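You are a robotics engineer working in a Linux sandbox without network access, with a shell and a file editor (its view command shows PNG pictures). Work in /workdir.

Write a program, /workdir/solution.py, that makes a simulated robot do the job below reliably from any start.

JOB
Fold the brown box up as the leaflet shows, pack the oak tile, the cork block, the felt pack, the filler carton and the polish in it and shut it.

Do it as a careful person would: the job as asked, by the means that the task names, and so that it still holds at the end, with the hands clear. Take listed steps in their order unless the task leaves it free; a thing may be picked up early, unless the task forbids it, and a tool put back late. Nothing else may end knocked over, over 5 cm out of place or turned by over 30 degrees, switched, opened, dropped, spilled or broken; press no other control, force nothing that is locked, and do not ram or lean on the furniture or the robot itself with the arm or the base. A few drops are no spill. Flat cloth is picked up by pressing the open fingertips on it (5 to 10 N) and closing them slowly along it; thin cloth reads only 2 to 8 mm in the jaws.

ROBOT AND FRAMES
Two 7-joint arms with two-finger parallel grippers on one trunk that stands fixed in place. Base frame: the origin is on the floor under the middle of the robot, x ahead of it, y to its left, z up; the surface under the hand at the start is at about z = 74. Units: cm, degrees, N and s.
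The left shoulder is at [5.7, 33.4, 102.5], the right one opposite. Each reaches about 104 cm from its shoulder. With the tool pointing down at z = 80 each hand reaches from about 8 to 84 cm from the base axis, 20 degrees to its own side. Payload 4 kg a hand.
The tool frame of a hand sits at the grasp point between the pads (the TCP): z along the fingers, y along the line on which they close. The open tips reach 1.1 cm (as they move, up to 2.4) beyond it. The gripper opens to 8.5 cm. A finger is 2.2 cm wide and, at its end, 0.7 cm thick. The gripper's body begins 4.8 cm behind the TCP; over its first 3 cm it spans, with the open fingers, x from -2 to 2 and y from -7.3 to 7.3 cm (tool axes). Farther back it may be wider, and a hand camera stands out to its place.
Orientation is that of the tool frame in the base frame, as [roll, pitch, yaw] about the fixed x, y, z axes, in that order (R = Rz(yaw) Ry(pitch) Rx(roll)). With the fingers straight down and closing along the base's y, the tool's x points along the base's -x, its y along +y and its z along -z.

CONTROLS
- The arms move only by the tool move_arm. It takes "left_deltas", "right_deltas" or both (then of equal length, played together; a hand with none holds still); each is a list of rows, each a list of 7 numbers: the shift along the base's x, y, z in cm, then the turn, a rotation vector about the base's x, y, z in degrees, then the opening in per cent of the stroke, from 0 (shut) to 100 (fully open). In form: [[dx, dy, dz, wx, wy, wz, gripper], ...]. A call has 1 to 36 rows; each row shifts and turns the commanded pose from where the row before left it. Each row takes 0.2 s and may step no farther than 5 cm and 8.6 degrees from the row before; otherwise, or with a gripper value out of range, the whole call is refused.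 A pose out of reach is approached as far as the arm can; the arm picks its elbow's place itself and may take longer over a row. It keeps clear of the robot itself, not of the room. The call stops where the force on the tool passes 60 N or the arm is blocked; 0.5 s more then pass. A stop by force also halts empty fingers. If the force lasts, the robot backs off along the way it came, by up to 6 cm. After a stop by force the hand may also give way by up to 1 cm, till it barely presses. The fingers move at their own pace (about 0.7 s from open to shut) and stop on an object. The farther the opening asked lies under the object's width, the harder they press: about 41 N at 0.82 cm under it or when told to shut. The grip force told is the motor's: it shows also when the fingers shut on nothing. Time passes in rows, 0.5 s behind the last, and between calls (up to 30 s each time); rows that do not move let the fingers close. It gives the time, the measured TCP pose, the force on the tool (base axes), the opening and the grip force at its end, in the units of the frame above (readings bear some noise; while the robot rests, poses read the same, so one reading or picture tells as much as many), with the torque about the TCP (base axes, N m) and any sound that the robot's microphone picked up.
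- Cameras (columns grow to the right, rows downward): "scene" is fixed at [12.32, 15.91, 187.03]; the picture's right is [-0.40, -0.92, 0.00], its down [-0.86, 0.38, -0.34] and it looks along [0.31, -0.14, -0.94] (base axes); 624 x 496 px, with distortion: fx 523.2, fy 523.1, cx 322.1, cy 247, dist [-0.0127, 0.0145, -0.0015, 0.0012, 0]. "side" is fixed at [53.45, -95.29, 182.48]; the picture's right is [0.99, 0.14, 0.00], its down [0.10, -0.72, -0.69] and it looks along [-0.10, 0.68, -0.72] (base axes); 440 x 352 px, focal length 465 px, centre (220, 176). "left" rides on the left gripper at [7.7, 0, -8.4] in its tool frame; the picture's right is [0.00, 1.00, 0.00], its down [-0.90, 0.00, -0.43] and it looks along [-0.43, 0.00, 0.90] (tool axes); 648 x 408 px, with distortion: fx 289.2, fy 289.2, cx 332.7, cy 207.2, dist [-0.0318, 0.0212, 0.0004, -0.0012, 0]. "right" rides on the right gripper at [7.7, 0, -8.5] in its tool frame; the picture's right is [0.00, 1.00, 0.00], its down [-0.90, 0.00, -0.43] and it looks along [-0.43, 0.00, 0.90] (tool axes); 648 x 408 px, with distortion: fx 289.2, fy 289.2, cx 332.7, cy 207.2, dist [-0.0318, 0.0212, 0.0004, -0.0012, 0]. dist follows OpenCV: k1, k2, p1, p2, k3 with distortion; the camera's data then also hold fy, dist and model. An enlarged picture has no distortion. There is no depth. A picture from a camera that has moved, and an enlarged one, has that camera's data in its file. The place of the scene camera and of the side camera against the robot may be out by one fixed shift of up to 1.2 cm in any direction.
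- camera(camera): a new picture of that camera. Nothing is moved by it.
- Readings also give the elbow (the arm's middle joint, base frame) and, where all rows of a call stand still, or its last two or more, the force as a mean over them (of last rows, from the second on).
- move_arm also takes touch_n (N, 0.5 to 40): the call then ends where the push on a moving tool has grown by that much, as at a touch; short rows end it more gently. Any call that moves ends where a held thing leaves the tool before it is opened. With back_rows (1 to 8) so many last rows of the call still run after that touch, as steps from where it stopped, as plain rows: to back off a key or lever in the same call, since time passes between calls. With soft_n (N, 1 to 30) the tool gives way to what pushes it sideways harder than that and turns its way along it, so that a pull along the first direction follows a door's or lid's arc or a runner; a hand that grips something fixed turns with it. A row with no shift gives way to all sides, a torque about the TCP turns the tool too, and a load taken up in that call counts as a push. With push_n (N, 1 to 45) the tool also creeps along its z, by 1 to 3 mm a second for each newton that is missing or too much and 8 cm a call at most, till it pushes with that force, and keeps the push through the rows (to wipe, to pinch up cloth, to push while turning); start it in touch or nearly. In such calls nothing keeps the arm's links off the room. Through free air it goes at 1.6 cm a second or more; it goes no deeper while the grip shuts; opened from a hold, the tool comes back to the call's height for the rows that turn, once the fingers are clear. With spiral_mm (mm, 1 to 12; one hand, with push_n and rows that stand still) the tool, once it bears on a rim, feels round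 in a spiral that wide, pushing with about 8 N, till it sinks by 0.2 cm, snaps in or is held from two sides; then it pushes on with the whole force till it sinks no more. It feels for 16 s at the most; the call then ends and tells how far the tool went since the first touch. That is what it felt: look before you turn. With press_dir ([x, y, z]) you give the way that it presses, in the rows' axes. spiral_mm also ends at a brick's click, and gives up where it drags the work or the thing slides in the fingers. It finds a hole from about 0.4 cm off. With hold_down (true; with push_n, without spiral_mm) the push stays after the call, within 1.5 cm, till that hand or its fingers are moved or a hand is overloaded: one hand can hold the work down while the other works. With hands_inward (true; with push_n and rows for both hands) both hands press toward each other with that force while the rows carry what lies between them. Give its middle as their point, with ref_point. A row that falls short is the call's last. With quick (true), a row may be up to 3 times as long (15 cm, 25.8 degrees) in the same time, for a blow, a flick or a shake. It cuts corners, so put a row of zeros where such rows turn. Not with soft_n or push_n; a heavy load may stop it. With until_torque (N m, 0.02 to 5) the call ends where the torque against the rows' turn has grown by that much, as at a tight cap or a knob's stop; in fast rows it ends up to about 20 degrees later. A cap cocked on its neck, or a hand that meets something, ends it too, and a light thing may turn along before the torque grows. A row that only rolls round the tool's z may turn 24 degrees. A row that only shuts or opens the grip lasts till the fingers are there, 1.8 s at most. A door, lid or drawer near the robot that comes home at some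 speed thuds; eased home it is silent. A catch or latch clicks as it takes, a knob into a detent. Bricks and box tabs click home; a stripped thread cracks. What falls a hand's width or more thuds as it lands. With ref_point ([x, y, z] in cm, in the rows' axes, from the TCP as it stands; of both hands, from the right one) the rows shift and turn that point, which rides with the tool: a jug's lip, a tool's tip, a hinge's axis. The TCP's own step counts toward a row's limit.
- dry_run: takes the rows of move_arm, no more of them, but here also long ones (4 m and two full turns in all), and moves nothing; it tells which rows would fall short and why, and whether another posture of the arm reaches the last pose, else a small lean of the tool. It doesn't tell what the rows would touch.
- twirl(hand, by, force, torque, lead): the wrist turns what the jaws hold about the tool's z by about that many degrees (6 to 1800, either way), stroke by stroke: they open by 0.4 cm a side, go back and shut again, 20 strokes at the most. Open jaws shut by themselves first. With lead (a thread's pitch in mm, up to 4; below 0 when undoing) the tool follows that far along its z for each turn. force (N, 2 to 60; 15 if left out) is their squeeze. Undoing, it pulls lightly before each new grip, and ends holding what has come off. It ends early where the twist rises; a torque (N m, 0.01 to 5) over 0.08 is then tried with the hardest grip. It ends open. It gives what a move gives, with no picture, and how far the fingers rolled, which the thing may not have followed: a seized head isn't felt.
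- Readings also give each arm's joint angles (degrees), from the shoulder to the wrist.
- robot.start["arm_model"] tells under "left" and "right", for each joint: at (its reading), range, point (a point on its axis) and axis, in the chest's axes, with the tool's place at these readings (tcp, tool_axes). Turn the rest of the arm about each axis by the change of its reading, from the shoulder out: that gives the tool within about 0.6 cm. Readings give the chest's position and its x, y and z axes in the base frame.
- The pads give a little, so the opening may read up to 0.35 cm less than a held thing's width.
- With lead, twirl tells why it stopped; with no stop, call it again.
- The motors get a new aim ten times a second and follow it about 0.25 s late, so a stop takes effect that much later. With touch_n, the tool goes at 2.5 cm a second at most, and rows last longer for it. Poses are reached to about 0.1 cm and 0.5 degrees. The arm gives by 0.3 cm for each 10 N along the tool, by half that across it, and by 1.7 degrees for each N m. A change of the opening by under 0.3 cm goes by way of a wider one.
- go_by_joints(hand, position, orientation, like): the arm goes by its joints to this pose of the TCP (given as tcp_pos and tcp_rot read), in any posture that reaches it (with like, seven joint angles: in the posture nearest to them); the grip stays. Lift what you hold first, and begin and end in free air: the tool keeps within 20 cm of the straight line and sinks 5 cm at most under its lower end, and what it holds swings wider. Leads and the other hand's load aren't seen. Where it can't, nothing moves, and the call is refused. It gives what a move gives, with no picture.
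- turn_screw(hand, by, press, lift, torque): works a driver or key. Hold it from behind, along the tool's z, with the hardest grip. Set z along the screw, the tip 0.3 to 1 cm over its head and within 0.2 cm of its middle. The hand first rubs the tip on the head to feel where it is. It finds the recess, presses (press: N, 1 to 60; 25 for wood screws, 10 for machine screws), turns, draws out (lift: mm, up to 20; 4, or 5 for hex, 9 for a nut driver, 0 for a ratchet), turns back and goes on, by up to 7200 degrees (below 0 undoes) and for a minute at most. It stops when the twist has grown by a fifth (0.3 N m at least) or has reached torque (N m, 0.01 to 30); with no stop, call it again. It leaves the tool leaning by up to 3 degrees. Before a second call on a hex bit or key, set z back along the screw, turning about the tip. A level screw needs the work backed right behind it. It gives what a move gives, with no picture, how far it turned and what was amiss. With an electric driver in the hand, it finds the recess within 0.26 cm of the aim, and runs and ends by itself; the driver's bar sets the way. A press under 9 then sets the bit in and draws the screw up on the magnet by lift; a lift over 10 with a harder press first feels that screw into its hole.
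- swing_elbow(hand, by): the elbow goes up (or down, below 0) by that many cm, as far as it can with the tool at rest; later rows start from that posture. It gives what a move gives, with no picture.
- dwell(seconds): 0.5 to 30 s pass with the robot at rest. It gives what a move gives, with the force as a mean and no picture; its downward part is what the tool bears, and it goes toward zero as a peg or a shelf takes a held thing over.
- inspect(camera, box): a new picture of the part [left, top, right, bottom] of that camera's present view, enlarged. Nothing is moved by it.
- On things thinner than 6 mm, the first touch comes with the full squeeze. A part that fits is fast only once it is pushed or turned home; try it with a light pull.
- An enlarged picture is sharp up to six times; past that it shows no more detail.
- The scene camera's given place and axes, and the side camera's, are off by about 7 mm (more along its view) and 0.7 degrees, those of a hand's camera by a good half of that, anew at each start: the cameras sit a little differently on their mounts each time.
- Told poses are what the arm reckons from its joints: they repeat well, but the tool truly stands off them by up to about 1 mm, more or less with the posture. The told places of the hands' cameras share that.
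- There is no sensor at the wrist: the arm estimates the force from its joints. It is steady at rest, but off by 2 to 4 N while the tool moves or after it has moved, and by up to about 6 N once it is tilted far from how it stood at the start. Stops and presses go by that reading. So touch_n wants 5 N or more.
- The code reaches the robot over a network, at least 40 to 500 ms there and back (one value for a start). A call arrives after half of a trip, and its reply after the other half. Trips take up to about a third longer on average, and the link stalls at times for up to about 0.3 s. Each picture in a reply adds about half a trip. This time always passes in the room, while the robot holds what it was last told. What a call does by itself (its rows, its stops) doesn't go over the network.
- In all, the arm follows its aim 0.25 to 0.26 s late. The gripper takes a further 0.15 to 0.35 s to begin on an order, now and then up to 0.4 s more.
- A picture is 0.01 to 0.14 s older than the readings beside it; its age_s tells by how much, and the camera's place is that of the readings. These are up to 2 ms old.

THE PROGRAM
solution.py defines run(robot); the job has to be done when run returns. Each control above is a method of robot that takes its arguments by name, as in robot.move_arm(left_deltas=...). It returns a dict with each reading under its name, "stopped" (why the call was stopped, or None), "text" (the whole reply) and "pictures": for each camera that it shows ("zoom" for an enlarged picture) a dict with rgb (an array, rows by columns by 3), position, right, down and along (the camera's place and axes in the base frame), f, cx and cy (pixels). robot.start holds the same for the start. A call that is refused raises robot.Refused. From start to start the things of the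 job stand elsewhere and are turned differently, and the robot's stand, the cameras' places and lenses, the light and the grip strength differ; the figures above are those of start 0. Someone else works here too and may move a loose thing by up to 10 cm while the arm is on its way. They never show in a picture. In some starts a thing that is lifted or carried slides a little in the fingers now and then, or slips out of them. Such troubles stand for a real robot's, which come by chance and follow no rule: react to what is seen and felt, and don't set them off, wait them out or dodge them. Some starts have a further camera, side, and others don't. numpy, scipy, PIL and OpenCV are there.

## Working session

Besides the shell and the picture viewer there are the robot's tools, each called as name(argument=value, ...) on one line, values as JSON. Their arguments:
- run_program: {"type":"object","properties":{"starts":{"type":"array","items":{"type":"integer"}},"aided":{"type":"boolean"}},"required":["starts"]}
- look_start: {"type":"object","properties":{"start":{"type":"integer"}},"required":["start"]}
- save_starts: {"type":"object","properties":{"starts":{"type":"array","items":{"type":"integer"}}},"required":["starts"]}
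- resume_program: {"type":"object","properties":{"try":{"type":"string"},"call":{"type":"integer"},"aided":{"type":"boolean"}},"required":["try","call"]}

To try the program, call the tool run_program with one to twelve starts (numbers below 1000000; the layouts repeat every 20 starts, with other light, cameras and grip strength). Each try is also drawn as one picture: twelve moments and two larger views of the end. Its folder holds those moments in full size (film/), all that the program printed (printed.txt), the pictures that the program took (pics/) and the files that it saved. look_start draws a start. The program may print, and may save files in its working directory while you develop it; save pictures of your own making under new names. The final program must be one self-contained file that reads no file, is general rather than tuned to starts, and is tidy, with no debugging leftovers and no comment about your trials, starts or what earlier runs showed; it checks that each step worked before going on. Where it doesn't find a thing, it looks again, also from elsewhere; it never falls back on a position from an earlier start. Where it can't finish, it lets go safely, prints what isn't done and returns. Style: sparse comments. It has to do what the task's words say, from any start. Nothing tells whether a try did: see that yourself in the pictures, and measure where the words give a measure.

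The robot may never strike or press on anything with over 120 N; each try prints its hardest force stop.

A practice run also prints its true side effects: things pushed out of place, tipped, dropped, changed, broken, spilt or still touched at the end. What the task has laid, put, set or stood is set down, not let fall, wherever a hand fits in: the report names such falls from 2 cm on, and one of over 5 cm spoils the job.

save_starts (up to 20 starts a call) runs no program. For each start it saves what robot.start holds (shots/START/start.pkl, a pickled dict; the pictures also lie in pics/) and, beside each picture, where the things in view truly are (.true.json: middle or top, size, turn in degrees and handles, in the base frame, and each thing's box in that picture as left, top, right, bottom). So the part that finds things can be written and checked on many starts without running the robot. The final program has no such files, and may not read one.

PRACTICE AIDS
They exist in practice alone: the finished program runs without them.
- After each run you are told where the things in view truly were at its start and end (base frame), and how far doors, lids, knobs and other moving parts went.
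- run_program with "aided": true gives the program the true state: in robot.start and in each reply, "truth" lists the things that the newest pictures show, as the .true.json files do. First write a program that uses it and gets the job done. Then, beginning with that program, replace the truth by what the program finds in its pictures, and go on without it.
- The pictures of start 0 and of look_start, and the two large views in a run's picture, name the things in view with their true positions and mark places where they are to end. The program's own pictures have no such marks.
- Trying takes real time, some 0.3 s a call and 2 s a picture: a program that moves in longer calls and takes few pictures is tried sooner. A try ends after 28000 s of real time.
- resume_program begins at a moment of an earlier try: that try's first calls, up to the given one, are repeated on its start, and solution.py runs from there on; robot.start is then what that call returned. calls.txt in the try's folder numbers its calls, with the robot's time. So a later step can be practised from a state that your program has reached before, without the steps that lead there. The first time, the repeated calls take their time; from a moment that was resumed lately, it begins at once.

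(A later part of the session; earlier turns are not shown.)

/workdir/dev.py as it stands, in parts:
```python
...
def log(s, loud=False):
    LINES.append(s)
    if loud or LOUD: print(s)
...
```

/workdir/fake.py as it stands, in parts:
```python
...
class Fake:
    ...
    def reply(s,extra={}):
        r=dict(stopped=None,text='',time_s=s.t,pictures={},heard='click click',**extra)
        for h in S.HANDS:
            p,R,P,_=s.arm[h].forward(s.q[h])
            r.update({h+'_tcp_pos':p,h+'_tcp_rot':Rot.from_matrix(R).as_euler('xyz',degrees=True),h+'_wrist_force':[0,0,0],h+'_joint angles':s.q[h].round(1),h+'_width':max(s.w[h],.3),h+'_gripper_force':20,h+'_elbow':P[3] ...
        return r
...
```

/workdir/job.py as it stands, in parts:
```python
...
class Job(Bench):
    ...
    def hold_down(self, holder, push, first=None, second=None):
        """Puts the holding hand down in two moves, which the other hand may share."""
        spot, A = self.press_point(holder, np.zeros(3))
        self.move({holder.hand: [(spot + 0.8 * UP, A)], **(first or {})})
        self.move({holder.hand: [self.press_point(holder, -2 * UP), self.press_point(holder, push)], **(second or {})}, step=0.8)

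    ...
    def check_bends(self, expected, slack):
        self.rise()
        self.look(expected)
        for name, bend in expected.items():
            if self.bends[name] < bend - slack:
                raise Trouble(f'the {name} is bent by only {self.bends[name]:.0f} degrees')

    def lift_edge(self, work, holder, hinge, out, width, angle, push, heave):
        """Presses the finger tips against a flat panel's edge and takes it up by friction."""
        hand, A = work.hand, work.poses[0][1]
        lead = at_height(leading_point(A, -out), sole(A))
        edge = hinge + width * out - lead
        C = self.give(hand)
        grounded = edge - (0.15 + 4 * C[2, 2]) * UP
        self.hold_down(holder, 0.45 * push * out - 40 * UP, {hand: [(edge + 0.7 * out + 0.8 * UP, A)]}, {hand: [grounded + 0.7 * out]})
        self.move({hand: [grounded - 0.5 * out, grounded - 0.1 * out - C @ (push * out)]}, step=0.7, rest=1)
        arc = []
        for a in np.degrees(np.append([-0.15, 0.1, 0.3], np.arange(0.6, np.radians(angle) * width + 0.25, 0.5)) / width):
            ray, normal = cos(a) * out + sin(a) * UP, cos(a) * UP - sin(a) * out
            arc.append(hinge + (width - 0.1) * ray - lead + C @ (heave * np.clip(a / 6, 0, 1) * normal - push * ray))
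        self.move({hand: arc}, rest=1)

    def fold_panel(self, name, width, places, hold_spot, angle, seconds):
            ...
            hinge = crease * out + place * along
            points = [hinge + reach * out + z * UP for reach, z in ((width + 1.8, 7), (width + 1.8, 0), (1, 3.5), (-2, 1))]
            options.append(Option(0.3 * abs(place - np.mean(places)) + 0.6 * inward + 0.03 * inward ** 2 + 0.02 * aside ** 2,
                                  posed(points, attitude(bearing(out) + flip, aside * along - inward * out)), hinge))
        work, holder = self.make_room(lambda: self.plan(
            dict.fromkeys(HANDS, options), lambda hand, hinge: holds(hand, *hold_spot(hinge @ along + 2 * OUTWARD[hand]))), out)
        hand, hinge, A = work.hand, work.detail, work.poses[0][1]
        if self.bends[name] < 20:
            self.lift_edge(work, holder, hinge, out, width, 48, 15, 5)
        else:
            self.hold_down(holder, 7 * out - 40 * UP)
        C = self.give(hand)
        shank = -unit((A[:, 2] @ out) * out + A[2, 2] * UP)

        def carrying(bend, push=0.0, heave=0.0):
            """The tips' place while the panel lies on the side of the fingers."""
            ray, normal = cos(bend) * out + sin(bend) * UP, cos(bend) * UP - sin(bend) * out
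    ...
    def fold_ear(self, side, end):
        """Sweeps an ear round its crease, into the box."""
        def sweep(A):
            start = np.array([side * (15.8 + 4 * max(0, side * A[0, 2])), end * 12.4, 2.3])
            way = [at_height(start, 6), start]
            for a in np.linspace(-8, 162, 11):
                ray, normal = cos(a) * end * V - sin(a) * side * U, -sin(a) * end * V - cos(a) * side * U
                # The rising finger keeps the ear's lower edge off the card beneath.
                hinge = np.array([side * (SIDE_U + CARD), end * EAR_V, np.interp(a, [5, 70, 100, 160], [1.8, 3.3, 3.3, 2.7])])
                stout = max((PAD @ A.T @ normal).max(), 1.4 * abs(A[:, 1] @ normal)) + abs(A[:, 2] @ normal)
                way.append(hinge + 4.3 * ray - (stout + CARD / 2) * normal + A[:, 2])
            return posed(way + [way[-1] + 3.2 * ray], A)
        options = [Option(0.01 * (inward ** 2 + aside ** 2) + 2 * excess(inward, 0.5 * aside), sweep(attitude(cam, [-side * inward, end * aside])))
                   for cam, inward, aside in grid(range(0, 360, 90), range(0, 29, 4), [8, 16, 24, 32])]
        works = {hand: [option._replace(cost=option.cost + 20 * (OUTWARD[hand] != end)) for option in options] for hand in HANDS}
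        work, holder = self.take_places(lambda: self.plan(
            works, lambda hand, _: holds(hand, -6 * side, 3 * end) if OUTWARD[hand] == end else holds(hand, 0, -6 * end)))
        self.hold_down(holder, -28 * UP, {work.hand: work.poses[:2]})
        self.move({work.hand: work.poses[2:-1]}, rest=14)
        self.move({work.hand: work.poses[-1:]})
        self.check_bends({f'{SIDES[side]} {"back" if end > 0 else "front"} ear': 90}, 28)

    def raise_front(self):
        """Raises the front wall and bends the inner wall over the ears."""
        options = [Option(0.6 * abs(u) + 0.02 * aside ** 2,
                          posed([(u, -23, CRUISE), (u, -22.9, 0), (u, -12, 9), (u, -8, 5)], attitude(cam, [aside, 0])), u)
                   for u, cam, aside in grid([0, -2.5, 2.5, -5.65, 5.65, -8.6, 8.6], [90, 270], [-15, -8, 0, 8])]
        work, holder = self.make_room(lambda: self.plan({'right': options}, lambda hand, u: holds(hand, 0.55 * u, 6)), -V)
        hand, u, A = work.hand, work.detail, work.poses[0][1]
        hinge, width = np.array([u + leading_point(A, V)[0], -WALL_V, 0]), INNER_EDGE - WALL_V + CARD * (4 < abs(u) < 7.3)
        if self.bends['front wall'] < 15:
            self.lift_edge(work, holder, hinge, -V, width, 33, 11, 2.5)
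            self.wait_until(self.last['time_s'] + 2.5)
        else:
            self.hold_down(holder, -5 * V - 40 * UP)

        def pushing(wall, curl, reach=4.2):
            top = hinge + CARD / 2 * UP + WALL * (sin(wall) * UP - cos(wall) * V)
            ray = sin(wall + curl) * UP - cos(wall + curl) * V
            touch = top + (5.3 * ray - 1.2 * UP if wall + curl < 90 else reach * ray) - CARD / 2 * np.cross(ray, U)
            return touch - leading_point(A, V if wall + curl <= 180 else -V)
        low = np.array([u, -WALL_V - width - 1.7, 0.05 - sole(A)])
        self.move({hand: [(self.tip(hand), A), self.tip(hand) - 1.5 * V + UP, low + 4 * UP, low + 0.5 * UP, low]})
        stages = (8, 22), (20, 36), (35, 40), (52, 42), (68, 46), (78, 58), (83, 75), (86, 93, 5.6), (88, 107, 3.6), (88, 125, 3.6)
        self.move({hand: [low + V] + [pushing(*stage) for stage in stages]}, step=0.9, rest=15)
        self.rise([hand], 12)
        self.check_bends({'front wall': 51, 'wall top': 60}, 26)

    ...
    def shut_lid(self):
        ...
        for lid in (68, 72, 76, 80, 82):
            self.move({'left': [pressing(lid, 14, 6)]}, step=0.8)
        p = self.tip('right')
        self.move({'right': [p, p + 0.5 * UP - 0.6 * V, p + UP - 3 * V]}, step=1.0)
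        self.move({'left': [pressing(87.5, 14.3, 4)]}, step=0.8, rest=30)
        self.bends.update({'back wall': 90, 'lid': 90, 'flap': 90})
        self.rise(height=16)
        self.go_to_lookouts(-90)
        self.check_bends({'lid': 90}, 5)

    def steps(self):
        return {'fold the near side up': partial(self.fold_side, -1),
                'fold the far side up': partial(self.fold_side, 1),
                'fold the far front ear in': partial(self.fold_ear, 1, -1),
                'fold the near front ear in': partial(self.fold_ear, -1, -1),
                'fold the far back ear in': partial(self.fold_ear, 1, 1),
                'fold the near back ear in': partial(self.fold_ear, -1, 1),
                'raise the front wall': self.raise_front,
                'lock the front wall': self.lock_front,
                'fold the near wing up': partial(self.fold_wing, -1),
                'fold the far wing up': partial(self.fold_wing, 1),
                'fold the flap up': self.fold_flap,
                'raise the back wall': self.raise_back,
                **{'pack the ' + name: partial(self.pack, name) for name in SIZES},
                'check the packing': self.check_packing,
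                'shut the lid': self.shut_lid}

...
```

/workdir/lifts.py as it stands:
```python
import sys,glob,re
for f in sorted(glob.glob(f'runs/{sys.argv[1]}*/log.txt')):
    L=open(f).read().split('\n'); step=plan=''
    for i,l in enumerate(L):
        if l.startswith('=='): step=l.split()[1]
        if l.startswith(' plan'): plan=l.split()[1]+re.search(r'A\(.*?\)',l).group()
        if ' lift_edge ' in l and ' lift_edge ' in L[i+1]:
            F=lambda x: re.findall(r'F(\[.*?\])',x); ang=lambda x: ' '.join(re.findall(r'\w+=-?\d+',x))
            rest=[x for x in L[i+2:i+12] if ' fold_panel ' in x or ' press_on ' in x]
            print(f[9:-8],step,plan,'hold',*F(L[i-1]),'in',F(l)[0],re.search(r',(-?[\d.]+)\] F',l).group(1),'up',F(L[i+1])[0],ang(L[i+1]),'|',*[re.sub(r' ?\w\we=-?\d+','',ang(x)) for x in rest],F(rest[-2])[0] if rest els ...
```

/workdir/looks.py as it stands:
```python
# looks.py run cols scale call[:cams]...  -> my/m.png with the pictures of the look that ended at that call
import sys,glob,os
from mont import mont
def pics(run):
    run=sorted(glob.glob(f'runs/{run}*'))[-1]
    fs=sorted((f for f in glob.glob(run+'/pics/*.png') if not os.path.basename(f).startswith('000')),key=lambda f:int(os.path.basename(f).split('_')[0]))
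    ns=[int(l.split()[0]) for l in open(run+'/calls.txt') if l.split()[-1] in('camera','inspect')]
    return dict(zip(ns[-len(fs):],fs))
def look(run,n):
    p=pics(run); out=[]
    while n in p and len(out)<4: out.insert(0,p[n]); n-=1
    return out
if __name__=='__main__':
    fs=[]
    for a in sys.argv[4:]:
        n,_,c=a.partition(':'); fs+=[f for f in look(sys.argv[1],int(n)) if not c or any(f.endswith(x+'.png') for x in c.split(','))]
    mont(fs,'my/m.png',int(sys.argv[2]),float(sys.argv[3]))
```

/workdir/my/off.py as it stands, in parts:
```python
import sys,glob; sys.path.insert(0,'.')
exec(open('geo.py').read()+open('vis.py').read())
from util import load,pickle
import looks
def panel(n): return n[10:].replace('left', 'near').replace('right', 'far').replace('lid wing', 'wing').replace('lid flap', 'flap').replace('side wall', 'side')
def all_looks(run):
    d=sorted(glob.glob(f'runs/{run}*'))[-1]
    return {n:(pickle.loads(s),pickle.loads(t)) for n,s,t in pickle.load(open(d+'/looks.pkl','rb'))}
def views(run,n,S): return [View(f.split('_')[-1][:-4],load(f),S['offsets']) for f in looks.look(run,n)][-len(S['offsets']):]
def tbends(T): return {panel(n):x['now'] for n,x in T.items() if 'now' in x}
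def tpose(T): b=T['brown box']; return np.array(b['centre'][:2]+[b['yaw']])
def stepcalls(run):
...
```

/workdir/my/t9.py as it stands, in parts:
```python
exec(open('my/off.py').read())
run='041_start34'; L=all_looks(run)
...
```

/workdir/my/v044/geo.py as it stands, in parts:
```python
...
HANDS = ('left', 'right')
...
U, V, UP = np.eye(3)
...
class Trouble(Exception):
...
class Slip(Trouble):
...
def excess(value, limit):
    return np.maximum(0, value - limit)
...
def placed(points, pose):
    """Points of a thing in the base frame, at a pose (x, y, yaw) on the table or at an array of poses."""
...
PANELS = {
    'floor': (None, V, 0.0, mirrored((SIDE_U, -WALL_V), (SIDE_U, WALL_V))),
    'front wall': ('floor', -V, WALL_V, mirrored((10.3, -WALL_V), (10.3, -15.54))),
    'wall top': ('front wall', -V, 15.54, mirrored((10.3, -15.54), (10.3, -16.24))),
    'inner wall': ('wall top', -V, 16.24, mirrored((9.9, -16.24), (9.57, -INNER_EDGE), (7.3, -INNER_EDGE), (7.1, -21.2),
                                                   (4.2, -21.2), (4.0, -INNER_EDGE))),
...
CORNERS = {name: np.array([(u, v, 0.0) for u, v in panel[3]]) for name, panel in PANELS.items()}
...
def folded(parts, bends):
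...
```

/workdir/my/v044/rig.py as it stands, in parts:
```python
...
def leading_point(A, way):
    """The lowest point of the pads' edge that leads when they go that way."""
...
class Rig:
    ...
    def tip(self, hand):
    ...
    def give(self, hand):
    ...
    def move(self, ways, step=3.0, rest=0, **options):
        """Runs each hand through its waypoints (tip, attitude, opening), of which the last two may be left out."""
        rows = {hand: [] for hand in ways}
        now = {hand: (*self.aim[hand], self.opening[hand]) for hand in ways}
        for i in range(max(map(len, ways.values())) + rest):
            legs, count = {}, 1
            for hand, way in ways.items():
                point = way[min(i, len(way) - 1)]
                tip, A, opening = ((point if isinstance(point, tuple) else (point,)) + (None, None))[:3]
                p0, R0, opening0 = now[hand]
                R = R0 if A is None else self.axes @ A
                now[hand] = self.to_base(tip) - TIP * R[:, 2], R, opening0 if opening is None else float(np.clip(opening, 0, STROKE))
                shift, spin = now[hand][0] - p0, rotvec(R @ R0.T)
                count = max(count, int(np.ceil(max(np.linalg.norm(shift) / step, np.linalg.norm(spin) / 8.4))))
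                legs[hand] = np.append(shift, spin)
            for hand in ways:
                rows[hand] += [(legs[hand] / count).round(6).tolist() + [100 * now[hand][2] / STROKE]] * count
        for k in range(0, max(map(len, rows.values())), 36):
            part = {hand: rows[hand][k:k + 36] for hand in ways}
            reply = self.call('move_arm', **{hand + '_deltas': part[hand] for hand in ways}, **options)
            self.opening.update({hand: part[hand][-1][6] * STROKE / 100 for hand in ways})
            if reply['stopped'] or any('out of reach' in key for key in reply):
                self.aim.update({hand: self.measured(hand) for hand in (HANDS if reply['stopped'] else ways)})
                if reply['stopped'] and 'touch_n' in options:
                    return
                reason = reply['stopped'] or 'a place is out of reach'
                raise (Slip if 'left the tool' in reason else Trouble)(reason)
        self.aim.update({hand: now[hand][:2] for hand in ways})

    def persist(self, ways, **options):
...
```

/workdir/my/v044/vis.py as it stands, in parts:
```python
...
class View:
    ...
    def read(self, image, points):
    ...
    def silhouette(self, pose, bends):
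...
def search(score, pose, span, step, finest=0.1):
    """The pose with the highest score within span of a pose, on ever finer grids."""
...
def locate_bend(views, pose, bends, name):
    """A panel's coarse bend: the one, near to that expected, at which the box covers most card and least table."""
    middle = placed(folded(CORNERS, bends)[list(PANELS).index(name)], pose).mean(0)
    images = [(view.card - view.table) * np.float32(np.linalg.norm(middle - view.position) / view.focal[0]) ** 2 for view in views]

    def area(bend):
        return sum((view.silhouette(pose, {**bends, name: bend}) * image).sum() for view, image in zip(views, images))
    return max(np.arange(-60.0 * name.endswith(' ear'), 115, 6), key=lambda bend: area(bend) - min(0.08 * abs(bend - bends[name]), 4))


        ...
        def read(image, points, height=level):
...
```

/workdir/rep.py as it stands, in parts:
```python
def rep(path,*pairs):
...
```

```bash
cd /workdir && python3 lifts.py 044 | grep -E " (9|10) " | sed 's/|.*//; s/start//; s/hold //' | cut -c1-110; cat > my/t10.py <<'E'
exec(open('my/off.py').read())
for run,n in (('044_start3',396),('044_start1',380),('044_start0',416)):
    L=all_looks(run); S,T=L[n]; V_=views(run,n,S); pose=S['pose']; bends=S['bends']; name='lid'
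    middle = placed(folded(CORNERS, bends)[list(PANELS).index(name)], pose).mean(0)
    for view in V_:
        image=(view.card - view.table) * np.float32(np.linalg.norm(middle - view.position) / view.focal[0]) ** 2
        a=np.array([(view.silhouette(pose, {**bends, name: b}) * image).sum() for b in (66,72,78,84,90)])
        print(run[-2:],view.camera,(a-a[-1]).round(),end=' ')
    print()
E
python3 my/t10.py; python3 looks.py 044_start3 2 0.7 396:left,right
```

```text
0 9 rA(-180;-0,-14) [6,0,40] [0,-3,5] in [-14,-0,6] 0.2 up [0,-0,-2]  
0 9 rA(-180;-0,-21) [6,-2,41] [-0,-1,5] in [-15,-3,6] 0.2 up [2,-1,-1] Nw=4 
0 10 lA(0;-0,-0) [-5,-0,25] [-1,0,6] in [10,-0,7] -0 up [16,1,5] Fw=46 
1 9 lA(-180;-0,7) [8,-2,31] [-3,1,8] in [-19,-2,9] 0.1 up [-19,-1,10] Nw=47 
1 10 rA(-0;-4,-14) [-7,-1,42] [-1,-1,3] in [14,-4,3] 0.2 up [14,-2,5] Fw=49 
2 9 lA(-180;-0,7) [3,-3,39] [-3,2,9] in [-20,-1,12] 0.1 up [-21,1,8] Nw=45 
2 10 rA(0;-0,-7) [-9,2,39] [-3,0,4] in [15,1,3] 0 up [15,2,6] Fw=50 
3 9 rA(-180;-0,-7) [7,-1,37] [-0,-3,5] in [-16,-1,5] 0 up [-17,2,4] Nw=42 
3 10 lA(0;-0,7) [-4,-3,32] [-0,-0,5] in [9,-0,7] 0 up [15,2,7] Fw=48 
5 9 rA(-180;-0,-7) [6,-1,38] [1,-2,7] in [-16,-1,6] 0.1 up [-16,1,8] Nw=48 
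5 10 lA(0;-0,7) [-4,0,38] [-1,0,5] in [14,-0,5] 0.1 up [16,1,6] Fw=50 
8 9 rA(-180;-0,-7) [6,-2,36] [0,-3,6] in [-16,-2,7] 0.1 up [-17,1,7] Nw=44 
8 10 lA(-0;-4,7) [-4,-2,31] [-2,-1,5] in [12,-1,4] 0.1 up [17,1,6] Fw=49 
9 9 rA(-180;-0,-7) [4,-1,39] [0,-4,6] in [-16,-1,6] 0 up [-16,-0,8] Nw=44 
9 10 lA(0;-0,7) [-7,-4,33] [-3,0,6] in [13,-1,5] 0.1 up [15,-0,7] Fw=49 
t3 scene [-11.  -6.  -2.   0.   0.] t3 right [-63. -43. -23.  -5.   0.] t3 left [-1. -1. -1. -1.  0.] t3 side [-59. -33.  -6.  15.   0.] 
t1 scene [-46. -33. -18.  -1.   0.] t1 right [-53. -40. -22.  -5.   0.] t1 left [-3. -1. -0.  0.  0.] t1 side [-21. -16.  -9.  -2.   0.] 
t0 scene [-28. -19. -10.  -2.   0.] t0 right [-56. -42. -24.  -8.   0.] t0 left [-3. -2. -2. -2.  0.] t0 side [-18. -12.  -7.  -2.   0.] 
```

View /workdir/my/m.png

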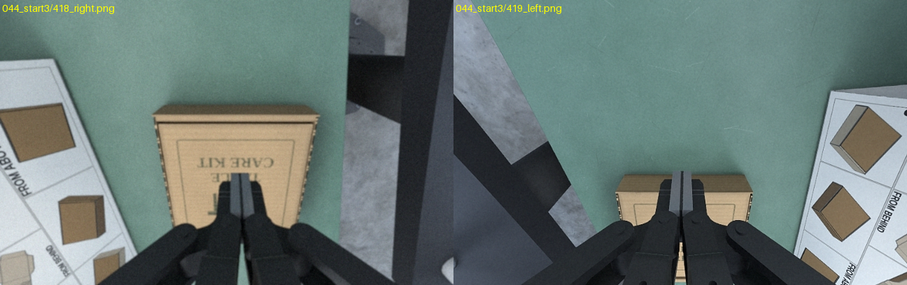

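```bash
cd /workdir && cat > my/e6.py <<'E'
import sys; sys.path.insert(0,'.')
from rep import rep
rep('vis.py','''    images = [(view.card - view.table) * np.float32(np.linalg.norm(middle - view.position) / view.focal[0]) ** 2 for view in views]
''','''    weights = [(np.linalg.norm(middle - view.position) / view.focal[0]) ** 2 * (1 if view.camera in HANDS else 0.4) for view in views]
    images = [(view.card - view.table) * np.float32(weight) for view, weight in zip(views, weights)]
''','min(0.08 * abs(bend - bends[name]), 4)','min(0.3 * abs(bend - bends[name]), 3)')
rep('rig.py','''of which the last two may be left out.''','''of which the last two may be left out.

        Tells whether a touch has ended the move.
        ''','''                if reply['stopped'] and 'touch_n' in options:
                    return
                reason = reply['stopped'] or 'a place is out of reach'
                raise (Slip if 'left the tool' in reason else Trouble)(reason)
        self.aim.update({hand: now[hand][:2] for hand in ways})
''','''                if 'left the tool' in str(reply['stopped']):
                    raise Slip('it has slipped from the fingers')
                if reply['stopped'] and 'touch_n' in options:
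                    return True
                raise Trouble(reply['stopped'] or 'a place is out of reach')
        self.aim.update({hand: now[hand][:2] for hand in ways})
        return False
''')
rep('job.py','''        self.move({hand: [grounded - 0.5 * out,''','''        if self.tip(hand)[2] < edge[2] - 0.22:
            # The finger is beyond the table's edge.
            grounded = edge + 0.08 * UP
        self.move({hand: [grounded + 0.7 * out, grounded - 0.5 * out,''',
'''        for a in np.degrees(np.append([-0.15, 0.1, 0.3], np.arange(0.6, np.radians(angle) * width + 0.25, 0.5)) / width):''',
'''        for a in np.degrees(np.append(np.arange(-0.15, 1, 0.2), np.arange(1.1, np.radians(angle) * width + 0.25, 0.5)) / width):''',
'width, 48, 15, 5)','width, 48, 18, 5)',
'np.interp(a, [5, 70, 100, 160], [1.8, 3.3, 3.3, 2.7])','np.interp(a, [5, 60, 115, 160], [1.8, 2.2, 3.7, 2.7])',
"# The rising finger keeps the ear's lower edge off the card beneath.","# The rising finger keeps the ear's lower edge out of the slots in the floor.",
'''        self.move({work.hand: work.poses[2:-1]}, rest=14)
''','''        if self.move({work.hand: work.poses[2:-1]}, rest=14, touch_n=16):
            raise Trouble('the ear has caught on something')
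''',
'''            return touch - leading_point(A, V if wall + curl <= 180 else -V)
''','''            return touch - leading_point(A, V if wall + curl <= 180 else -V) + C @ np.cross(ray, U) * excess(27 / reach, 7.5)
''','''        def pushing(wall, curl, reach=4.2):''','''        def pushing(wall, curl, reach=4.2):
            """The tips' place at that reach from the wall's top crease. The shorter it is, the surer that crease takes the bend."""''',
'''            self.hold_down(holder, -5 * V - 40 * UP)

''','''            self.hold_down(holder, -5 * V - 40 * UP)
        C = self.give(hand)

''',
'''        stages = (8, 22), (20, 36), (35, 40), (52, 42), (68, 46), (78, 58), (83, 75), (86, 93, 5.6), (88, 107, 3.6), (88, 125, 3.6)
''','''        stages = ((8, 22), (20, 36), (35, 40), (58, 36, 3.2), (84, 26, 2), (88, 45, 2), (88, 62, 2.1), (87, 78, 3), (86, 93, 4.6),
                  (88, 107, 3.4), (88, 125, 3.4))
''',"self.check_bends({'lid': 90}, 5)","self.check_bends({'lid': 90}, 8)")
E
python3 my/e6.py && echo "SLOW.append(('raise_front',12))" > extra.py && sh fall.sh 200 20 && python3 mk.py 8
```

```text
     20 DONE
4 5 LEAF 0.4
5 0 BIGJOINT 86
5 4 l c25 [-16.1,-12.4,6]A(180;4,-8) sw32 + r c19 [6,-3,9]A(-0;8,-16) sw52 gap1.7
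8 19 LIMIT {'r7'}
8 19 LIMIT {'r7'}
13 16 TROUBLE slide [-6.  0.  0.]
14 12 LIMIT {'l6'}
14 12 LIMIT {'l6'}
16 2 TROUBLE slide [-2. -0. -0.]
19 0 BIGJOINT 121
```

run_program(starts=[7,35], aided=true)

```text
start 7: the program ran to its end; ended at 263 s after 162 calls; force stops 0; side effects: none; picture: runs/045_start7/film.png
truly, at the start (base frame, cm): brown box middle [42.2, 1.1, 74.1], turned 11.0 degrees; oak tile middle [40.7, 58.7, 74.9], turned -40.0 degrees; brown box inside top [42.1, 1.2, 74.3], turned 11.0 degrees; cork block middle [36.5, 48.4, 74.9], turned -25.0 degrees; felt pack middle [36.0, -34.7, 74.9], turned 145.0 degrees; filler carton middle [50.4, -32.5, 74.8], turned 16.0 degrees; polish middle [26.5, -22.9, 74.9], turned 68.0 degrees; brown box inner wall middle [45.8, -17.2, 74.1], turned to 0.0 degrees (shut 90.0, open 0.0); brown box wall top middle [45.3, -14.5, 74.1], turned to -0.0 degrees (shut 90.0, open 0.0); brown box front wall middle [44.7, -11.8, 74.1], turned to -0.0 degrees (shut 90.0, open 0.0); brown box right front ear middle [57.1, -9.4, 74.1], turned to -0.0 degrees (shut 90.0, open 0.0); brown box right back ear middle [51.9, 16.4, 74.1], turned to 0.0 degrees (shut 90.0, open 0.0); brown box right lid wing middle [48.4, 28.9, 74.1], turned to 0.0 degrees (shut 90.0, open 0.0); brown box left front ear middle [32.4, -14.4, 74.1], turned to -0.0 degrees (shut 90.0, open 0.0); brown box back wall middle [39.6, 13.9, 74.1], turned to -0.0 degrees (shut 90.0, open 0.0); brown box lid middle [37.1, 26.3, 74.1], turned to 0.0 degrees (shut 90.0, open 0.0)
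truly, at the end (base frame, cm): brown box middle [41.9, 0.9, 74.2], turned 11.0 degrees; oak tile middle [40.7, 58.7, 74.9], turned -40.0 degrees; brown box inside top [41.9, 1.1, 74.3], turned 11.0 degrees; cork block middle [36.5, 48.4, 74.9], turned -25.0 degrees; felt pack middle [36.0, -34.7, 74.9], turned 145.0 degrees; filler carton middle [50.4, -32.5, 74.8], turned 16.0 degrees; polish middle [26.5, -22.9, 74.9], turned 68.0 degrees; brown box wall top middle [43.9, -9.3, 79.0], turned to 94.9 degrees (shut 90.0, open 0.0); brown box inner wall middle [43.8, -8.9, 76.6], turned to 84.3 degrees (shut 90.0, open 0.0); brown box front wall middle [43.9, -9.6, 76.6], turned to 89.5 degrees (shut 90.0, open 0.0); brown box left front ear middle [36.8, -10.6, 76.6], turned to 89.6 degrees (shut 90.0, open 0.0); brown box left back ear middle [32.7, 9.5, 76.6], turned to 93.5 degrees (shut 90.0, open 0.0); brown box right back ear middle [47.2, 12.3, 76.5], turned to 91.5 degrees (shut 90.0, open 0.0); brown box back wall middle [39.4, 13.8, 74.2], turned to 0.3 degrees (shut 90.0, open 0.0); brown box left side middle [32.0, -1.0, 76.6], turned to 90.8 degrees (shut 90.0, open 0.0); brown box right side middle [51.8, 2.8, 76.6], turned to 91.5 degrees (shut 90.0, open 0.0)
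truly, parts that move: brown box inner wall turns from 90 (shut) to 0 (open) degrees: 0 at the start, -0.8 to 109.3 on the way, 84.3 at the end; brown box wall top turns from 90 (shut) to 0 (open) degrees: -0 at the start, -0 to 98.3 on the way, 94.9 at the end; brown box front wall turns from 90 (shut) to 0 (open) degrees: -0 at the start, -0 to 89.9 on the way, 89.5 at the end; brown box right front ear turns from 90 (shut) to 0 (open) degrees: -0 at the start, -77.4 to 164.4 on the way, 89.6 at the end; brown box right back ear turns from 90 (shut) to 0 (open) degrees: 0 at the start, -77.4 to 161.9 on the way, 91.5 at the end; brown box right lid wing turns from 90 (shut) to 0 (open) degrees: 0 at the start, 0 to 0 on the way, 0 at the end; brown box left front ear turns from 90 (shut) to 0 (open) degrees: -0 at the start, -76.7 to 165.2 on the way, 89.6 at the end; brown box back wall turns from 90 (shut) to 0 (open) degrees: -0 at the start, -0 to 0.3 on the way, 0.3 at the end
DONE #162 t263 cpu52

start 35: the program ran to its end; ended at 321 s after 186 calls; force stops 0; side effects: none; picture: runs/045_start35/film.png
truly, at the start (base frame, cm): brown box middle [60.5, 4.5, 74.1], turned -15.0 degrees; oak tile middle [85.9, 46.9, 74.9], turned 46.0 degrees; brown box inside top [60.5, 4.7, 74.3], turned -15.0 degrees; cork block middle [59.5, 51.7, 74.9], turned -89.0 degrees; felt pack middle [54.6, -23.1, 74.9], turned 157.0 degrees; filler carton middle [77.0, -35.9, 74.8], turned 171.0 degrees; polish middle [52.5, -37.7, 74.9], turned 100.0 degrees; brown box left back ear middle [51.7, 20.4, 74.1], turned to 0.0 degrees (shut 90.0, open 0.0); brown box left lid wing middle [56.0, 32.7, 74.1], turned to 0.0 degrees (shut 90.0, open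 0.0); brown box left side middle [48.3, 7.8, 74.1], turned to 0.0 degrees (shut 90.0, open 0.0); brown box back wall middle [63.9, 17.2, 74.1], turned to -0.0 degrees (shut 90.0, open 0.0); brown box lid middle [67.1, 29.4, 74.1], turned to 0.0 degrees (shut 90.0, open 0.0); brown box inner wall middle [55.7, -13.5, 74.1], turned to 0.0 degrees (shut 90.0, open 0.0); brown box wall top middle [56.4, -10.9, 74.1], turned to 0.0 degrees (shut 90.0, open 0.0); brown box front wall middle [57.1, -8.2, 74.1], turned to -0.0 degrees (shut 90.0, open 0.0); brown box lid flap middle [70.2, 41.1, 74.1], turned to 0.0 degrees (shut 90.0, open 0.0)
truly, at the end (base frame, cm): brown box middle [59.8, 4.6, 74.1], turned -16.0 degrees; oak tile middle [85.9, 46.9, 74.9], turned 46.0 degrees; brown box inside top [59.9, 4.8, 74.3], turned -16.0 degrees; cork block middle [59.5, 51.7, 74.9], turned -89.0 degrees; felt pack middle [54.6, -23.1, 74.9], turned 157.0 degrees; filler carton middle [77.0, -35.9, 74.8], turned 171.0 degrees; polish middle [52.5, -37.7, 74.9], turned 100.0 degrees; brown box wall top middle [57.0, -5.4, 79.0], turned to 92.0 degrees (shut 90.0, open 0.0); brown box inner wall middle [57.1, -5.0, 76.6], turned to 87.2 degrees (shut 90.0, open 0.0); brown box front wall middle [56.9, -5.7, 76.6], turned to 89.4 degrees (shut 90.0, open 0.0); brown box right front ear middle [64.0, -7.3, 76.6], turned to 89.6 degrees (shut 90.0, open 0.0); brown box left back ear middle [55.5, 16.4, 76.5], turned to 92.6 degrees (shut 90.0, open 0.0); brown box right back ear middle [69.7, 12.6, 76.6], turned to 88.9 degrees (shut 90.0, open 0.0); brown box back wall middle [63.4, 17.2, 74.2], turned to 0.1 degrees (shut 90.0, open 0.0); brown box left side middle [50.1,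 7.3, 76.6], turned to 91.5 degrees (shut 90.0, open 0.0); brown box right side middle [69.6, 1.9, 76.6], turned to 90.5 degrees (shut 90.0, open 0.0)
truly, parts that move: brown box left back ear turns from 90 (shut) to 0 (open) degrees: 0 at the start, -74.7 to 163.7 on the way, 92.6 at the end; brown box left lid wing turns from 90 (shut) to 0 (open) degrees: 0 at the start, 0 to 0 on the way, 0 at the end; brown box left side turns from 90 (shut) to 0 (open) degrees: 0 at the start, 0 to 159.7 on the way, 91.5 at the end; brown box back wall turns from 90 (shut) to 0 (open) degrees: -0 at the start, -0 to 0.3 on the way, 0.1 at the end; brown box lid turns from 90 (shut) to 0 (open) degrees: 0 at the start, 0 to 0 on the way, 0 at the end; brown box inner wall turns from 90 (shut) to 0 (open) degrees: 0 at the start, -1.1 to 109 on the way, 87.2 at the end; brown box wall top turns from 90 (shut) to 0 (open) degrees: 0 at the start, 0 to 98.1 on the way, 92 at the end; brown box front wall turns from 90 (shut) to 0 (open) degrees: -0 at the start, -0 to 91.9 on the way, 89.4 at the end
Could not fold the near front ear in: the near front ear is bent by only -61 degrees
DONE #186 t320 cpu70
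```

```bash
cd /workdir; for s in 7 35; do grep "fold_ear" runs/045_start$s/log.txt | sed 's/.*F\[/F[/' | tr '\n' ';'; echo; awk '/^== 7/{f=1} f' runs/045_start$s/log.txt | grep -E " s[0-9]+ |persist|lock_f|SOUND|lift_e" | sed 's/ [NF][fb]e=[-0-9/]*//g; s/ t[0-9]* / /' | cut -c1-100; done
```

```text
F[2,-2,0] Ffe=164 Fs=88 ;F[2,-1,0] Ffe=93 ;F[1,-1,1] Nfe=165 Ns=89 ;F[1,-1,1] Nfe=151 ;F[-1,1,-0] Fbe=162 ;F[1,-0,-1] Fbe=100 ;F[1,0,-0] Nbe=165 ;F[0,-1,-1] Nbe=102 ;
 #115 lift_edge r:[0.1,-22,0] F[3,-14,8] 
 #116 lift_edge r:[0.1,-19.9,5.5] F[5,-7,1] iw=14 wt=25 fw=15 
 #119  s0 r:[-0.1,-22,0.1] F[2,-6,1] 
 #120  s1 r:[-0.1,-21.5,2.1] F[1,-5,0] iw=4 wt=15 fw=7 
 #121  s2 r:[-0.1,-19.8,5.1] F[1,-5,1] iw=12 wt=27 fw=17 
 #122  s3 r:[-0,-17.5,7] F[2,-5,1] wt=35 fw=29 
 #123  s4 r:[-0,-14.4,7.7] F[4,-3,1] wt=57 fw=39 
 #124  s5 r:[-0,-11.4,7.1] F[3,-4,2] wt=78 fw=52 
 #125  s6 r:[-0,-10.4,6.6] F[3,-4,3] wt=84 fw=58 
 #126  s7 r:[-0.1,-10,6.1] F[3,-3,2] wt=90 
 #127  s8 r:[-0.1,-9.2,6] F[1,-3,3] iw=10 fw=66 
 #128  s9 r:[-0,-7.4,5.4] F[4,-1,3] fw=79 
 #129  s10 r:[-0,-6.6,4.8] F[1,-5,9] fw=88 Ns=91 
 #130  s11 r:[0,-6.6,4.7] F[-1,0,26] iw=14 
 #145 persist r:[-0,-15.6,7.4] F[2,-2,0] w5.83/0 wt=56 fw=58 
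 #146 persist r:[-0,-12.8,7.5] F[3,-1,0] w5.83/0 wt=61 fw=72 
 #147 persist r:[-0,-11.1,6.4] F[2,-2,0] w5.83/0 iw=4 wt=72 fw=81 
 #148 persist r:[0,-10.1,4.8] F[4,-0,2] w5.87/0 iw=6 wt=86 fw=88 
 #149 persist r:[0,-9.9,2.8] F[4,1,5] w5.98/2 iw=21 wt=98 fw=90 
 #150 persist r:[0,-9.2,2.1] F[2,2,6] w4.18/1 iw=40 
 #151 persist r:[-0,-9.5,1.1] F[3,-1,4] w2.77/2 iw=56 
 #152 persist r:[-0.1,-10,1.1] F[2,4,1] w2.12/27 iw=77 wt=87 
 #153 persist r:[-0.1,-10.6,1.3] F[4,3,-0] w0.94/28 box[-0.1,-0.3,-0.2,0] iw=109 wt=71 
 #154 persist r:[-0,-10.3,1] F[2,-2,-0] w3.02/0 iw=100 wt=79 
 #155 persist r:[-0,-10.3,7] F[3,-2,-1] w3.02/0 
 #156 lock_front r:[-0,-10.2,6.7] F[2,1,0] 
SOUND #157 click, click
 #157 lock_front r:[0,-10.1,5.1] F[5,1,23] iw=84 wt=95 
F[-5,-0,0] Ffe=162 Fs=87 ;F[-2,-1,-0] Ffe=101 ;F[-0,-0,0] Ns=88 Nfe=165 ;F[-3,0,1] Nfe=153 ;F[-1,-1,0] Nfe=164 ;F[-2,-0,-1] Nfe=110 ;F[-3,2,0] Fs=85 Fbe=157 ;F[-2,2,-1] Fbe=92 ;F[2,3,-1] Nbe=164 ;F[-1,2,-1] Nbe=99 ;
 #140 lift_edge r:[-0,-22.1,0.1] F[-2,-15,4] 
 #141 lift_edge r:[-0,-20,5.8] F[-0,-8,0] iw=14 wt=16 fw=20 
 #144  s0 r:[-0.1,-22.1,0.2] F[-2,-7,0] 
 #145  s1 r:[-0.1,-21.7,2.2] F[-1,-4,-1] iw=3 wt=7 fw=12 
 #146  s2 r:[-0.1,-20,5.2] F[-3,-8,1] iw=13 wt=18 fw=20 
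 #147  s3 r:[-0,-17.6,7.1] F[-1,-5,1] wt=24 fw=36 
 #148  s4 r:[-0.1,-14.3,7.7] F[-1,-3,2] iw=8 wt=19 fw=63 
 #149  s5 r:[-0.1,-11.4,7.2] F[-1,-2,1] iw=4 wt=14 fw=90 
 #150  s6 r:[-0.1,-10.7,7] F[-2,-7,6] iw=8 wt=23 fw=91 
 #151  s7 r:[-0.2,-10.2,6.6] F[-5,-6,8] iw=11 wt=37 
 #152  s8 r:[0,-9.5,6.3] F[-3,-6,6] wt=54 
 #153  s9 r:[0,-7.6,5.7] F[-3,-4,3] wt=72 
 #154  s10 r:[0.2,-6.7,5.4] F[-2,-8,12] iw=19 wt=70 
 #155  s11 r:[0.2,-6.7,4.9] F[-2,-3,19] Ns=90 wt=79 
 #169 persist r:[0,-15.6,7.5] F[-2,-1,1] w5.81/0 wt=47 fw=61 
 #170 persist r:[0,-12.9,7.5] F[-2,-1,0] w5.81/0 wt=50 fw=76 
 #171 persist r:[0.1,-11.1,6.5] F[-2,-1,3] w5.84/0 iw=9 wt=61 fw=85 
 #172 persist r:[0.1,-10.1,4.9] F[-3,-1,4] w5.84/0 iw=12 wt=76 fw=91 
 #173 persist r:[0.1,-10,3] F[-1,-1,7] w5.91/2 iw=19 wt=98 
 #174 persist r:[0.1,-9.3,2.2] F[-1,3,6] w4.03/1 iw=35 
 #175 persist r:[0.1,-9.6,1.2] F[-1,1,4] w2.77/3 iw=55 
 #176 persist r:[-0,-10.3,1.4] F[-3,1,4] w1.35/31 iw=102 wt=71 
 #177 persist r:[-0,-10.5,1.4] F[-0,7,-2] w0.92/25 iw=109 
 #178 persist r:[0,-10.3,1.1] F[-1,2,-2] w3.04/0 iw=102 wt=77 
 #179 persist r:[0,-10.3,7.1] F[-1,0,-0] w3.04/0 
 #180 lock_front r:[0,-10.2,6.8] F[-2,-1,-1] 
SOUND #181 click, click
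 #181 lock_front r:[-0.1,-10.1,5.1] F[-3,2,24] iw=87 wt=92 
```

```bash
cd /workdir && for s in 7 35; do awk '/^== 4/{f=1} /^== 5/{f=0} f' runs/045_start$s/log.txt | grep -E "plan|fold_ear|rise|look|MOVED" | sed 's/ [NF]be=[-0-9/]*//g' | cut -c1-130;  awk '/^== 7/{f=1} /^== 8/{f=0} f' runs/045_start$s/log.txt | grep -oE "( s[0-9]+ |[NF]fe=[-0-9/]*)" | tr '\n' ' '; echo; done; grep -h -A3 "^ #.*fold_ear.*Nfe=1[56]" runs/044*/log.txt | grep -oE "(Nfe=[-0-9/]*|--)" | tr '\n' ' '
```

```text
 plan r c3 [-16.3,-12.4,6]A(-0;8,-16) sw32 + l c3 [0,6,9]A(180;8,8) sw32 gap3.7
 look #66 err[-0.1,-0,0.4] no-oak
 #69 t136 fold_ear r:[-7.8,-6.4,1.7] F[1,-1,1] Nfe=165 Ns=89 
 #70 t137 fold_ear r:[-6.8,-3.3,1.7] F[1,-1,1] Nfe=151 
 #71 t138 rise l:[0.1,6.1,9.1] F[1,1,-1] r:[-6.8,-3.3,9] F[1,0,0] Nfe=94 Ns=87 
 look #75 err[-0.1,0.1,0.2] no-oak
 s0   s1   s2   s3   s4   s5   s6   s7   s8   s9  Ffe=100  s10  Ffe=108  s11  Ffe=106 Ffe=93 
 plan r c4 [-15.8,-12.4,6]A(0;-0,-16) sw32 + l c5 [0,6,9]A(180;-0,8) sw52 gap3.7
 look #71 err[-0,0.1,-0.1] no-fel
 #74 t149 fold_ear r:[-7.8,-6.5,1.8] F[-0,-0,0] Ns=88 Nfe=165 
 #75 t150 fold_ear r:[-6.8,-3.4,1.7] F[-3,0,1] Nfe=153 
 #76 t151 rise l:[-0.2,6.1,9.1] F[0,1,-1] r:[-6.9,-3.4,9] F[-2,-0,-2] box[-0.3,-0.1,-0.9,0] Ns=86 Nfe=93 
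 look #80 err[0,0.1,0.4] Nfe=-61/93
 look #86 err[0,0.1,0.4] Nfe=-61/93
 plan r c7 [-15.8,-12.4,6]A(0;-0,-8) sw32 + l c15 [0,6,9]A(90;-0,8) sw32 gap3.7
 look #93 err[0,0.1,0.5] Nfe=-61/93 fel[0.2,-0.3,-4.7]
 #96 t190 fold_ear r:[-7.8,-6.6,1.8] F[-1,-1,0] Nfe=164 
 #97 t191 fold_ear r:[-6.9,-3.5,1.8] F[-2,-0,-1] Nfe=110 
 #98 t193 rise l:[-0.1,6,9.1] F[0,0,-2] r:[-6.9,-3.6,9.1] F[-2,-0,-2] Nfe=97 
 look #102 err[0.1,0.1,0.4] Nfe=91/97
 s0   s1   s2   s3   s4   s5   s6  Ffe=102 Nfe=106  s7  Ffe=107 Nfe=112  s8  Ffe=113 Nfe=118  s9  Nfe=115  s10   s11  Ffe=92 Nfe=97 
Nfe=166 Nfe=155 Nfe=94 Nfe=91/94 -- Nfe=163 Nfe=151 Nfe=92 Nfe=89/92 -- Nfe=161 Nfe=104 Nfe=91 -- Nfe=165 Nfe=118 Nfe=93 Nfe=90/93 -- Nfe=164 Nfe=96 Nfe=93 -- Nfe=166 Nfe=112 Nfe=94 Nfe=90/94 -- Nfe=165 Nfe=143 Nfe=94 Nfe=90/94 
```

```bash
cd /workdir && rm extra.py && cat > my/e7.py <<'E'
import sys; sys.path.insert(0,'.')
from rep import rep
rep('job.py',' + C @ np.cross(ray, U) * excess(27 / reach, 7.5)','','''            self.hold_down(holder, -5 * V - 40 * UP)
        C = self.give(hand)
''','''            self.hold_down(holder, -5 * V - 40 * UP)
''','''        stages = ((8, 22), (20, 36), (35, 40), (58, 36, 3.2), (84, 26, 2), (88, 45, 2), (88, 62, 2.1), (87, 78, 3), (86, 93, 4.6),
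                  (88, 107, 3.4), (88, 125, 3.4))
''','''        stages = (8, 22), (20, 36), (35, 40), (52, 42), (68, 44, 3.6), (80, 52, 3), (85, 70, 3), (86, 92, 5.3), (88, 107, 3.5)
''')
E
python3 my/e7.py; cat > my/t11.py <<'E'
exec(open('my/off.py').read())
run='045_start35'; L=all_looks(run); n=80; name='near front ear'
S,T=L[n]; V_=views(run,n,S); bends=S['bends']; print(S['pose']-tpose(T))
for pose in (S['pose'],tpose(T)):
  middle = placed(folded(CORNERS, bends)[list(PANELS).index(name)], pose).mean(0)
  for view in V_:
    image=(view.card - view.table) * np.float32(np.linalg.norm(middle - view.position) / view.focal[0]) ** 2
    a=np.array([(view.silhouette(pose, {**bends, name: b}) * image).sum() for b in (-60,-40,-20,0,20,40,60,90)])
    print(view.camera,(a-a[-1]).round())
E
python3 my/t11.py; python3 looks.py 045_start35 2 0.7 80:right,scene
```

```text
[ 0.29992604 -0.00203705  0.86616093]
scene [-2. -4. -2.  0.  0.  0.  0.  0.]
right [ -1.  -2.  -6. -13.  -8.  -3.  -1.   0.]
left [10.  8.  5.  0.  1.  0.  0.  0.]
side [-0.  0.  0.  0.  0.  0.  0.  0.]
scene [-3. -5. -5. -0.  0.  0.  0.  0.]
right [ -1.  -1.  -4. -11. -11.  -4.  -2.   0.]
left [ 5.  5.  3. -1. -1. -0. -0.  0.]
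side [-1.  0.  0.  0.  0.  0.  0.  0.]
```

View /workdir/my/m.png

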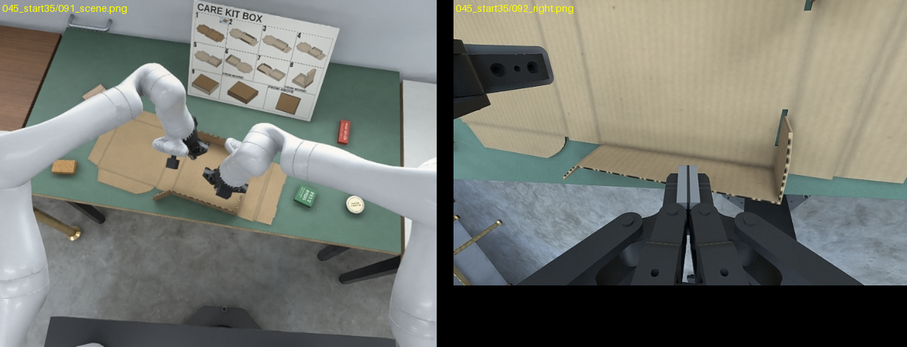

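```bash
cd /workdir && grep -n "stages = (8, 22)" job.py; cat > my/t12.py <<'E'
exec(open('my/off.py').read())
import re
names={1:('near side',90,15),2:('far side',90,15),3:('far front ear',90,28),4:('near front ear',90,28),5:('far back ear',90,28),6:('near back ear',90,28),9:('near wing',94,14),10:('far wing',94,14),11:('flap',51,20),12:('back wall',30,15),19:('lid',90,8)}
res={}
for d in sorted(glob.glob('runs/04[145]_*')):
    run=d[5:]; L=all_looks(run); k=0; prev=''; todo=[]
    for l in open(d+'/log.txt'):
        if l.startswith('=='): k=int(l.split()[1]); work=False
        if re.search(r' (fold_panel|fold_ear|raise_back|shut_lid) ',l): work=True
        if l.startswith('TROUBLE'): work=False
        if l.split()[0] in('look','MOVED') and k in names and work: todo.append((k,int(l.split()[1][1:]))); work=False
    for k,n in todo:
        name,exp,slack=names[k]; S,T=L[n]; V_=views(run,n,S); pose=S['pose']; bends=S['bends']
        middle = placed(folded(CORNERS, {**bends,name:exp})[list(PANELS).index(name)], pose).mean(0)
        B=np.arange(-60.0 * name.endswith(' ear'), 115, 6); A=np.zeros((2,len(B)))
        for v in V_:
            w=(np.linalg.norm(middle - v.position) / v.focal[0]) ** 2 * (1 if v.camera in HANDS else 0.4)
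            ims=[v.card-v.table, v.card-np.maximum(v.table,0.6*(v.camera in HANDS)*(1-v.card)*(v.tint[...,2]>-1))]
            for j,b in enumerate(B):
                s=v.silhouette(pose,{**bends,name:b}); A[:,j]+=[w*float(np.vdot(s,np.float32(i))) for i in ims]
        A-=np.minimum(.3*abs(B-exp),3); ok=B>=exp-slack; true=tbends(T).get(name,exp)
        res.setdefault((name,true>=exp-slack),[]).append(np.r_[A[:,ok].max(1)-A[:,~ok].max(1),B[A.argmax(1)]-true])
for (name,good),m in res.items():
    m=np.array(m); print(name,good,len(m),'margin',(m[:,:2].min(0) if good else m[:,:2].max(0)).round(),'err',m[:,2:].min(0).round(),m[:,2:].max(0).round())
E
time python3 my/t12.py
```

```text
178:        stages = (8, 22), (20, 36), (35, 40), (52, 42), (68, 44, 3.6), (80, 52, 3), (85, 70, 3), (86, 92, 5.3), (88, 107, 3.5)
near side True 16 margin [4. 5.] err [-4. -4.] [ 3. 21.]
far side True 16 margin [7. 8.] err [-4. -4.] [20. 20.]
far front ear True 16 margin [3. 3.] err [-4. -4.] [-2. -2.]
near front ear True 16 margin [-4. -2.] err [-153. -153.] [-1. -1.]
far back ear True 16 margin [2. 2.] err [-4. -4.] [2. 2.]
near back ear True 16 margin [3. 3.] err [-5. -5.] [-2. -2.]
near front ear False 1 margin [4. 4.] err [106. 106.] [106. 106.]
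near wing True 10 margin [3. 3.] err [2. 2.] [5. 5.]
far wing True 10 margin [7. 7.] err [1. 1.] [9. 9.]
flap True 10 margin [13. 13.] err [-3. -3.] [5. 5.]
back wall True 10 margin [188. 183.] err [-1. -1.] [-0. -0.]
lid True 10 margin [24. 30.] err [-3. -3.] [-3. -3.]
far wing False 3 margin [-63. -59.] err [-0. -0.] [-0. -0.]
near side False 3 margin [-177. -177.] err [-0. -0.] [-0.  6.]
near wing False 1 margin [-62. -61.] err [6. 6.] [6. 6.]
real	0m41.871s
user	0m39.574s
sys	0m0.499s
```

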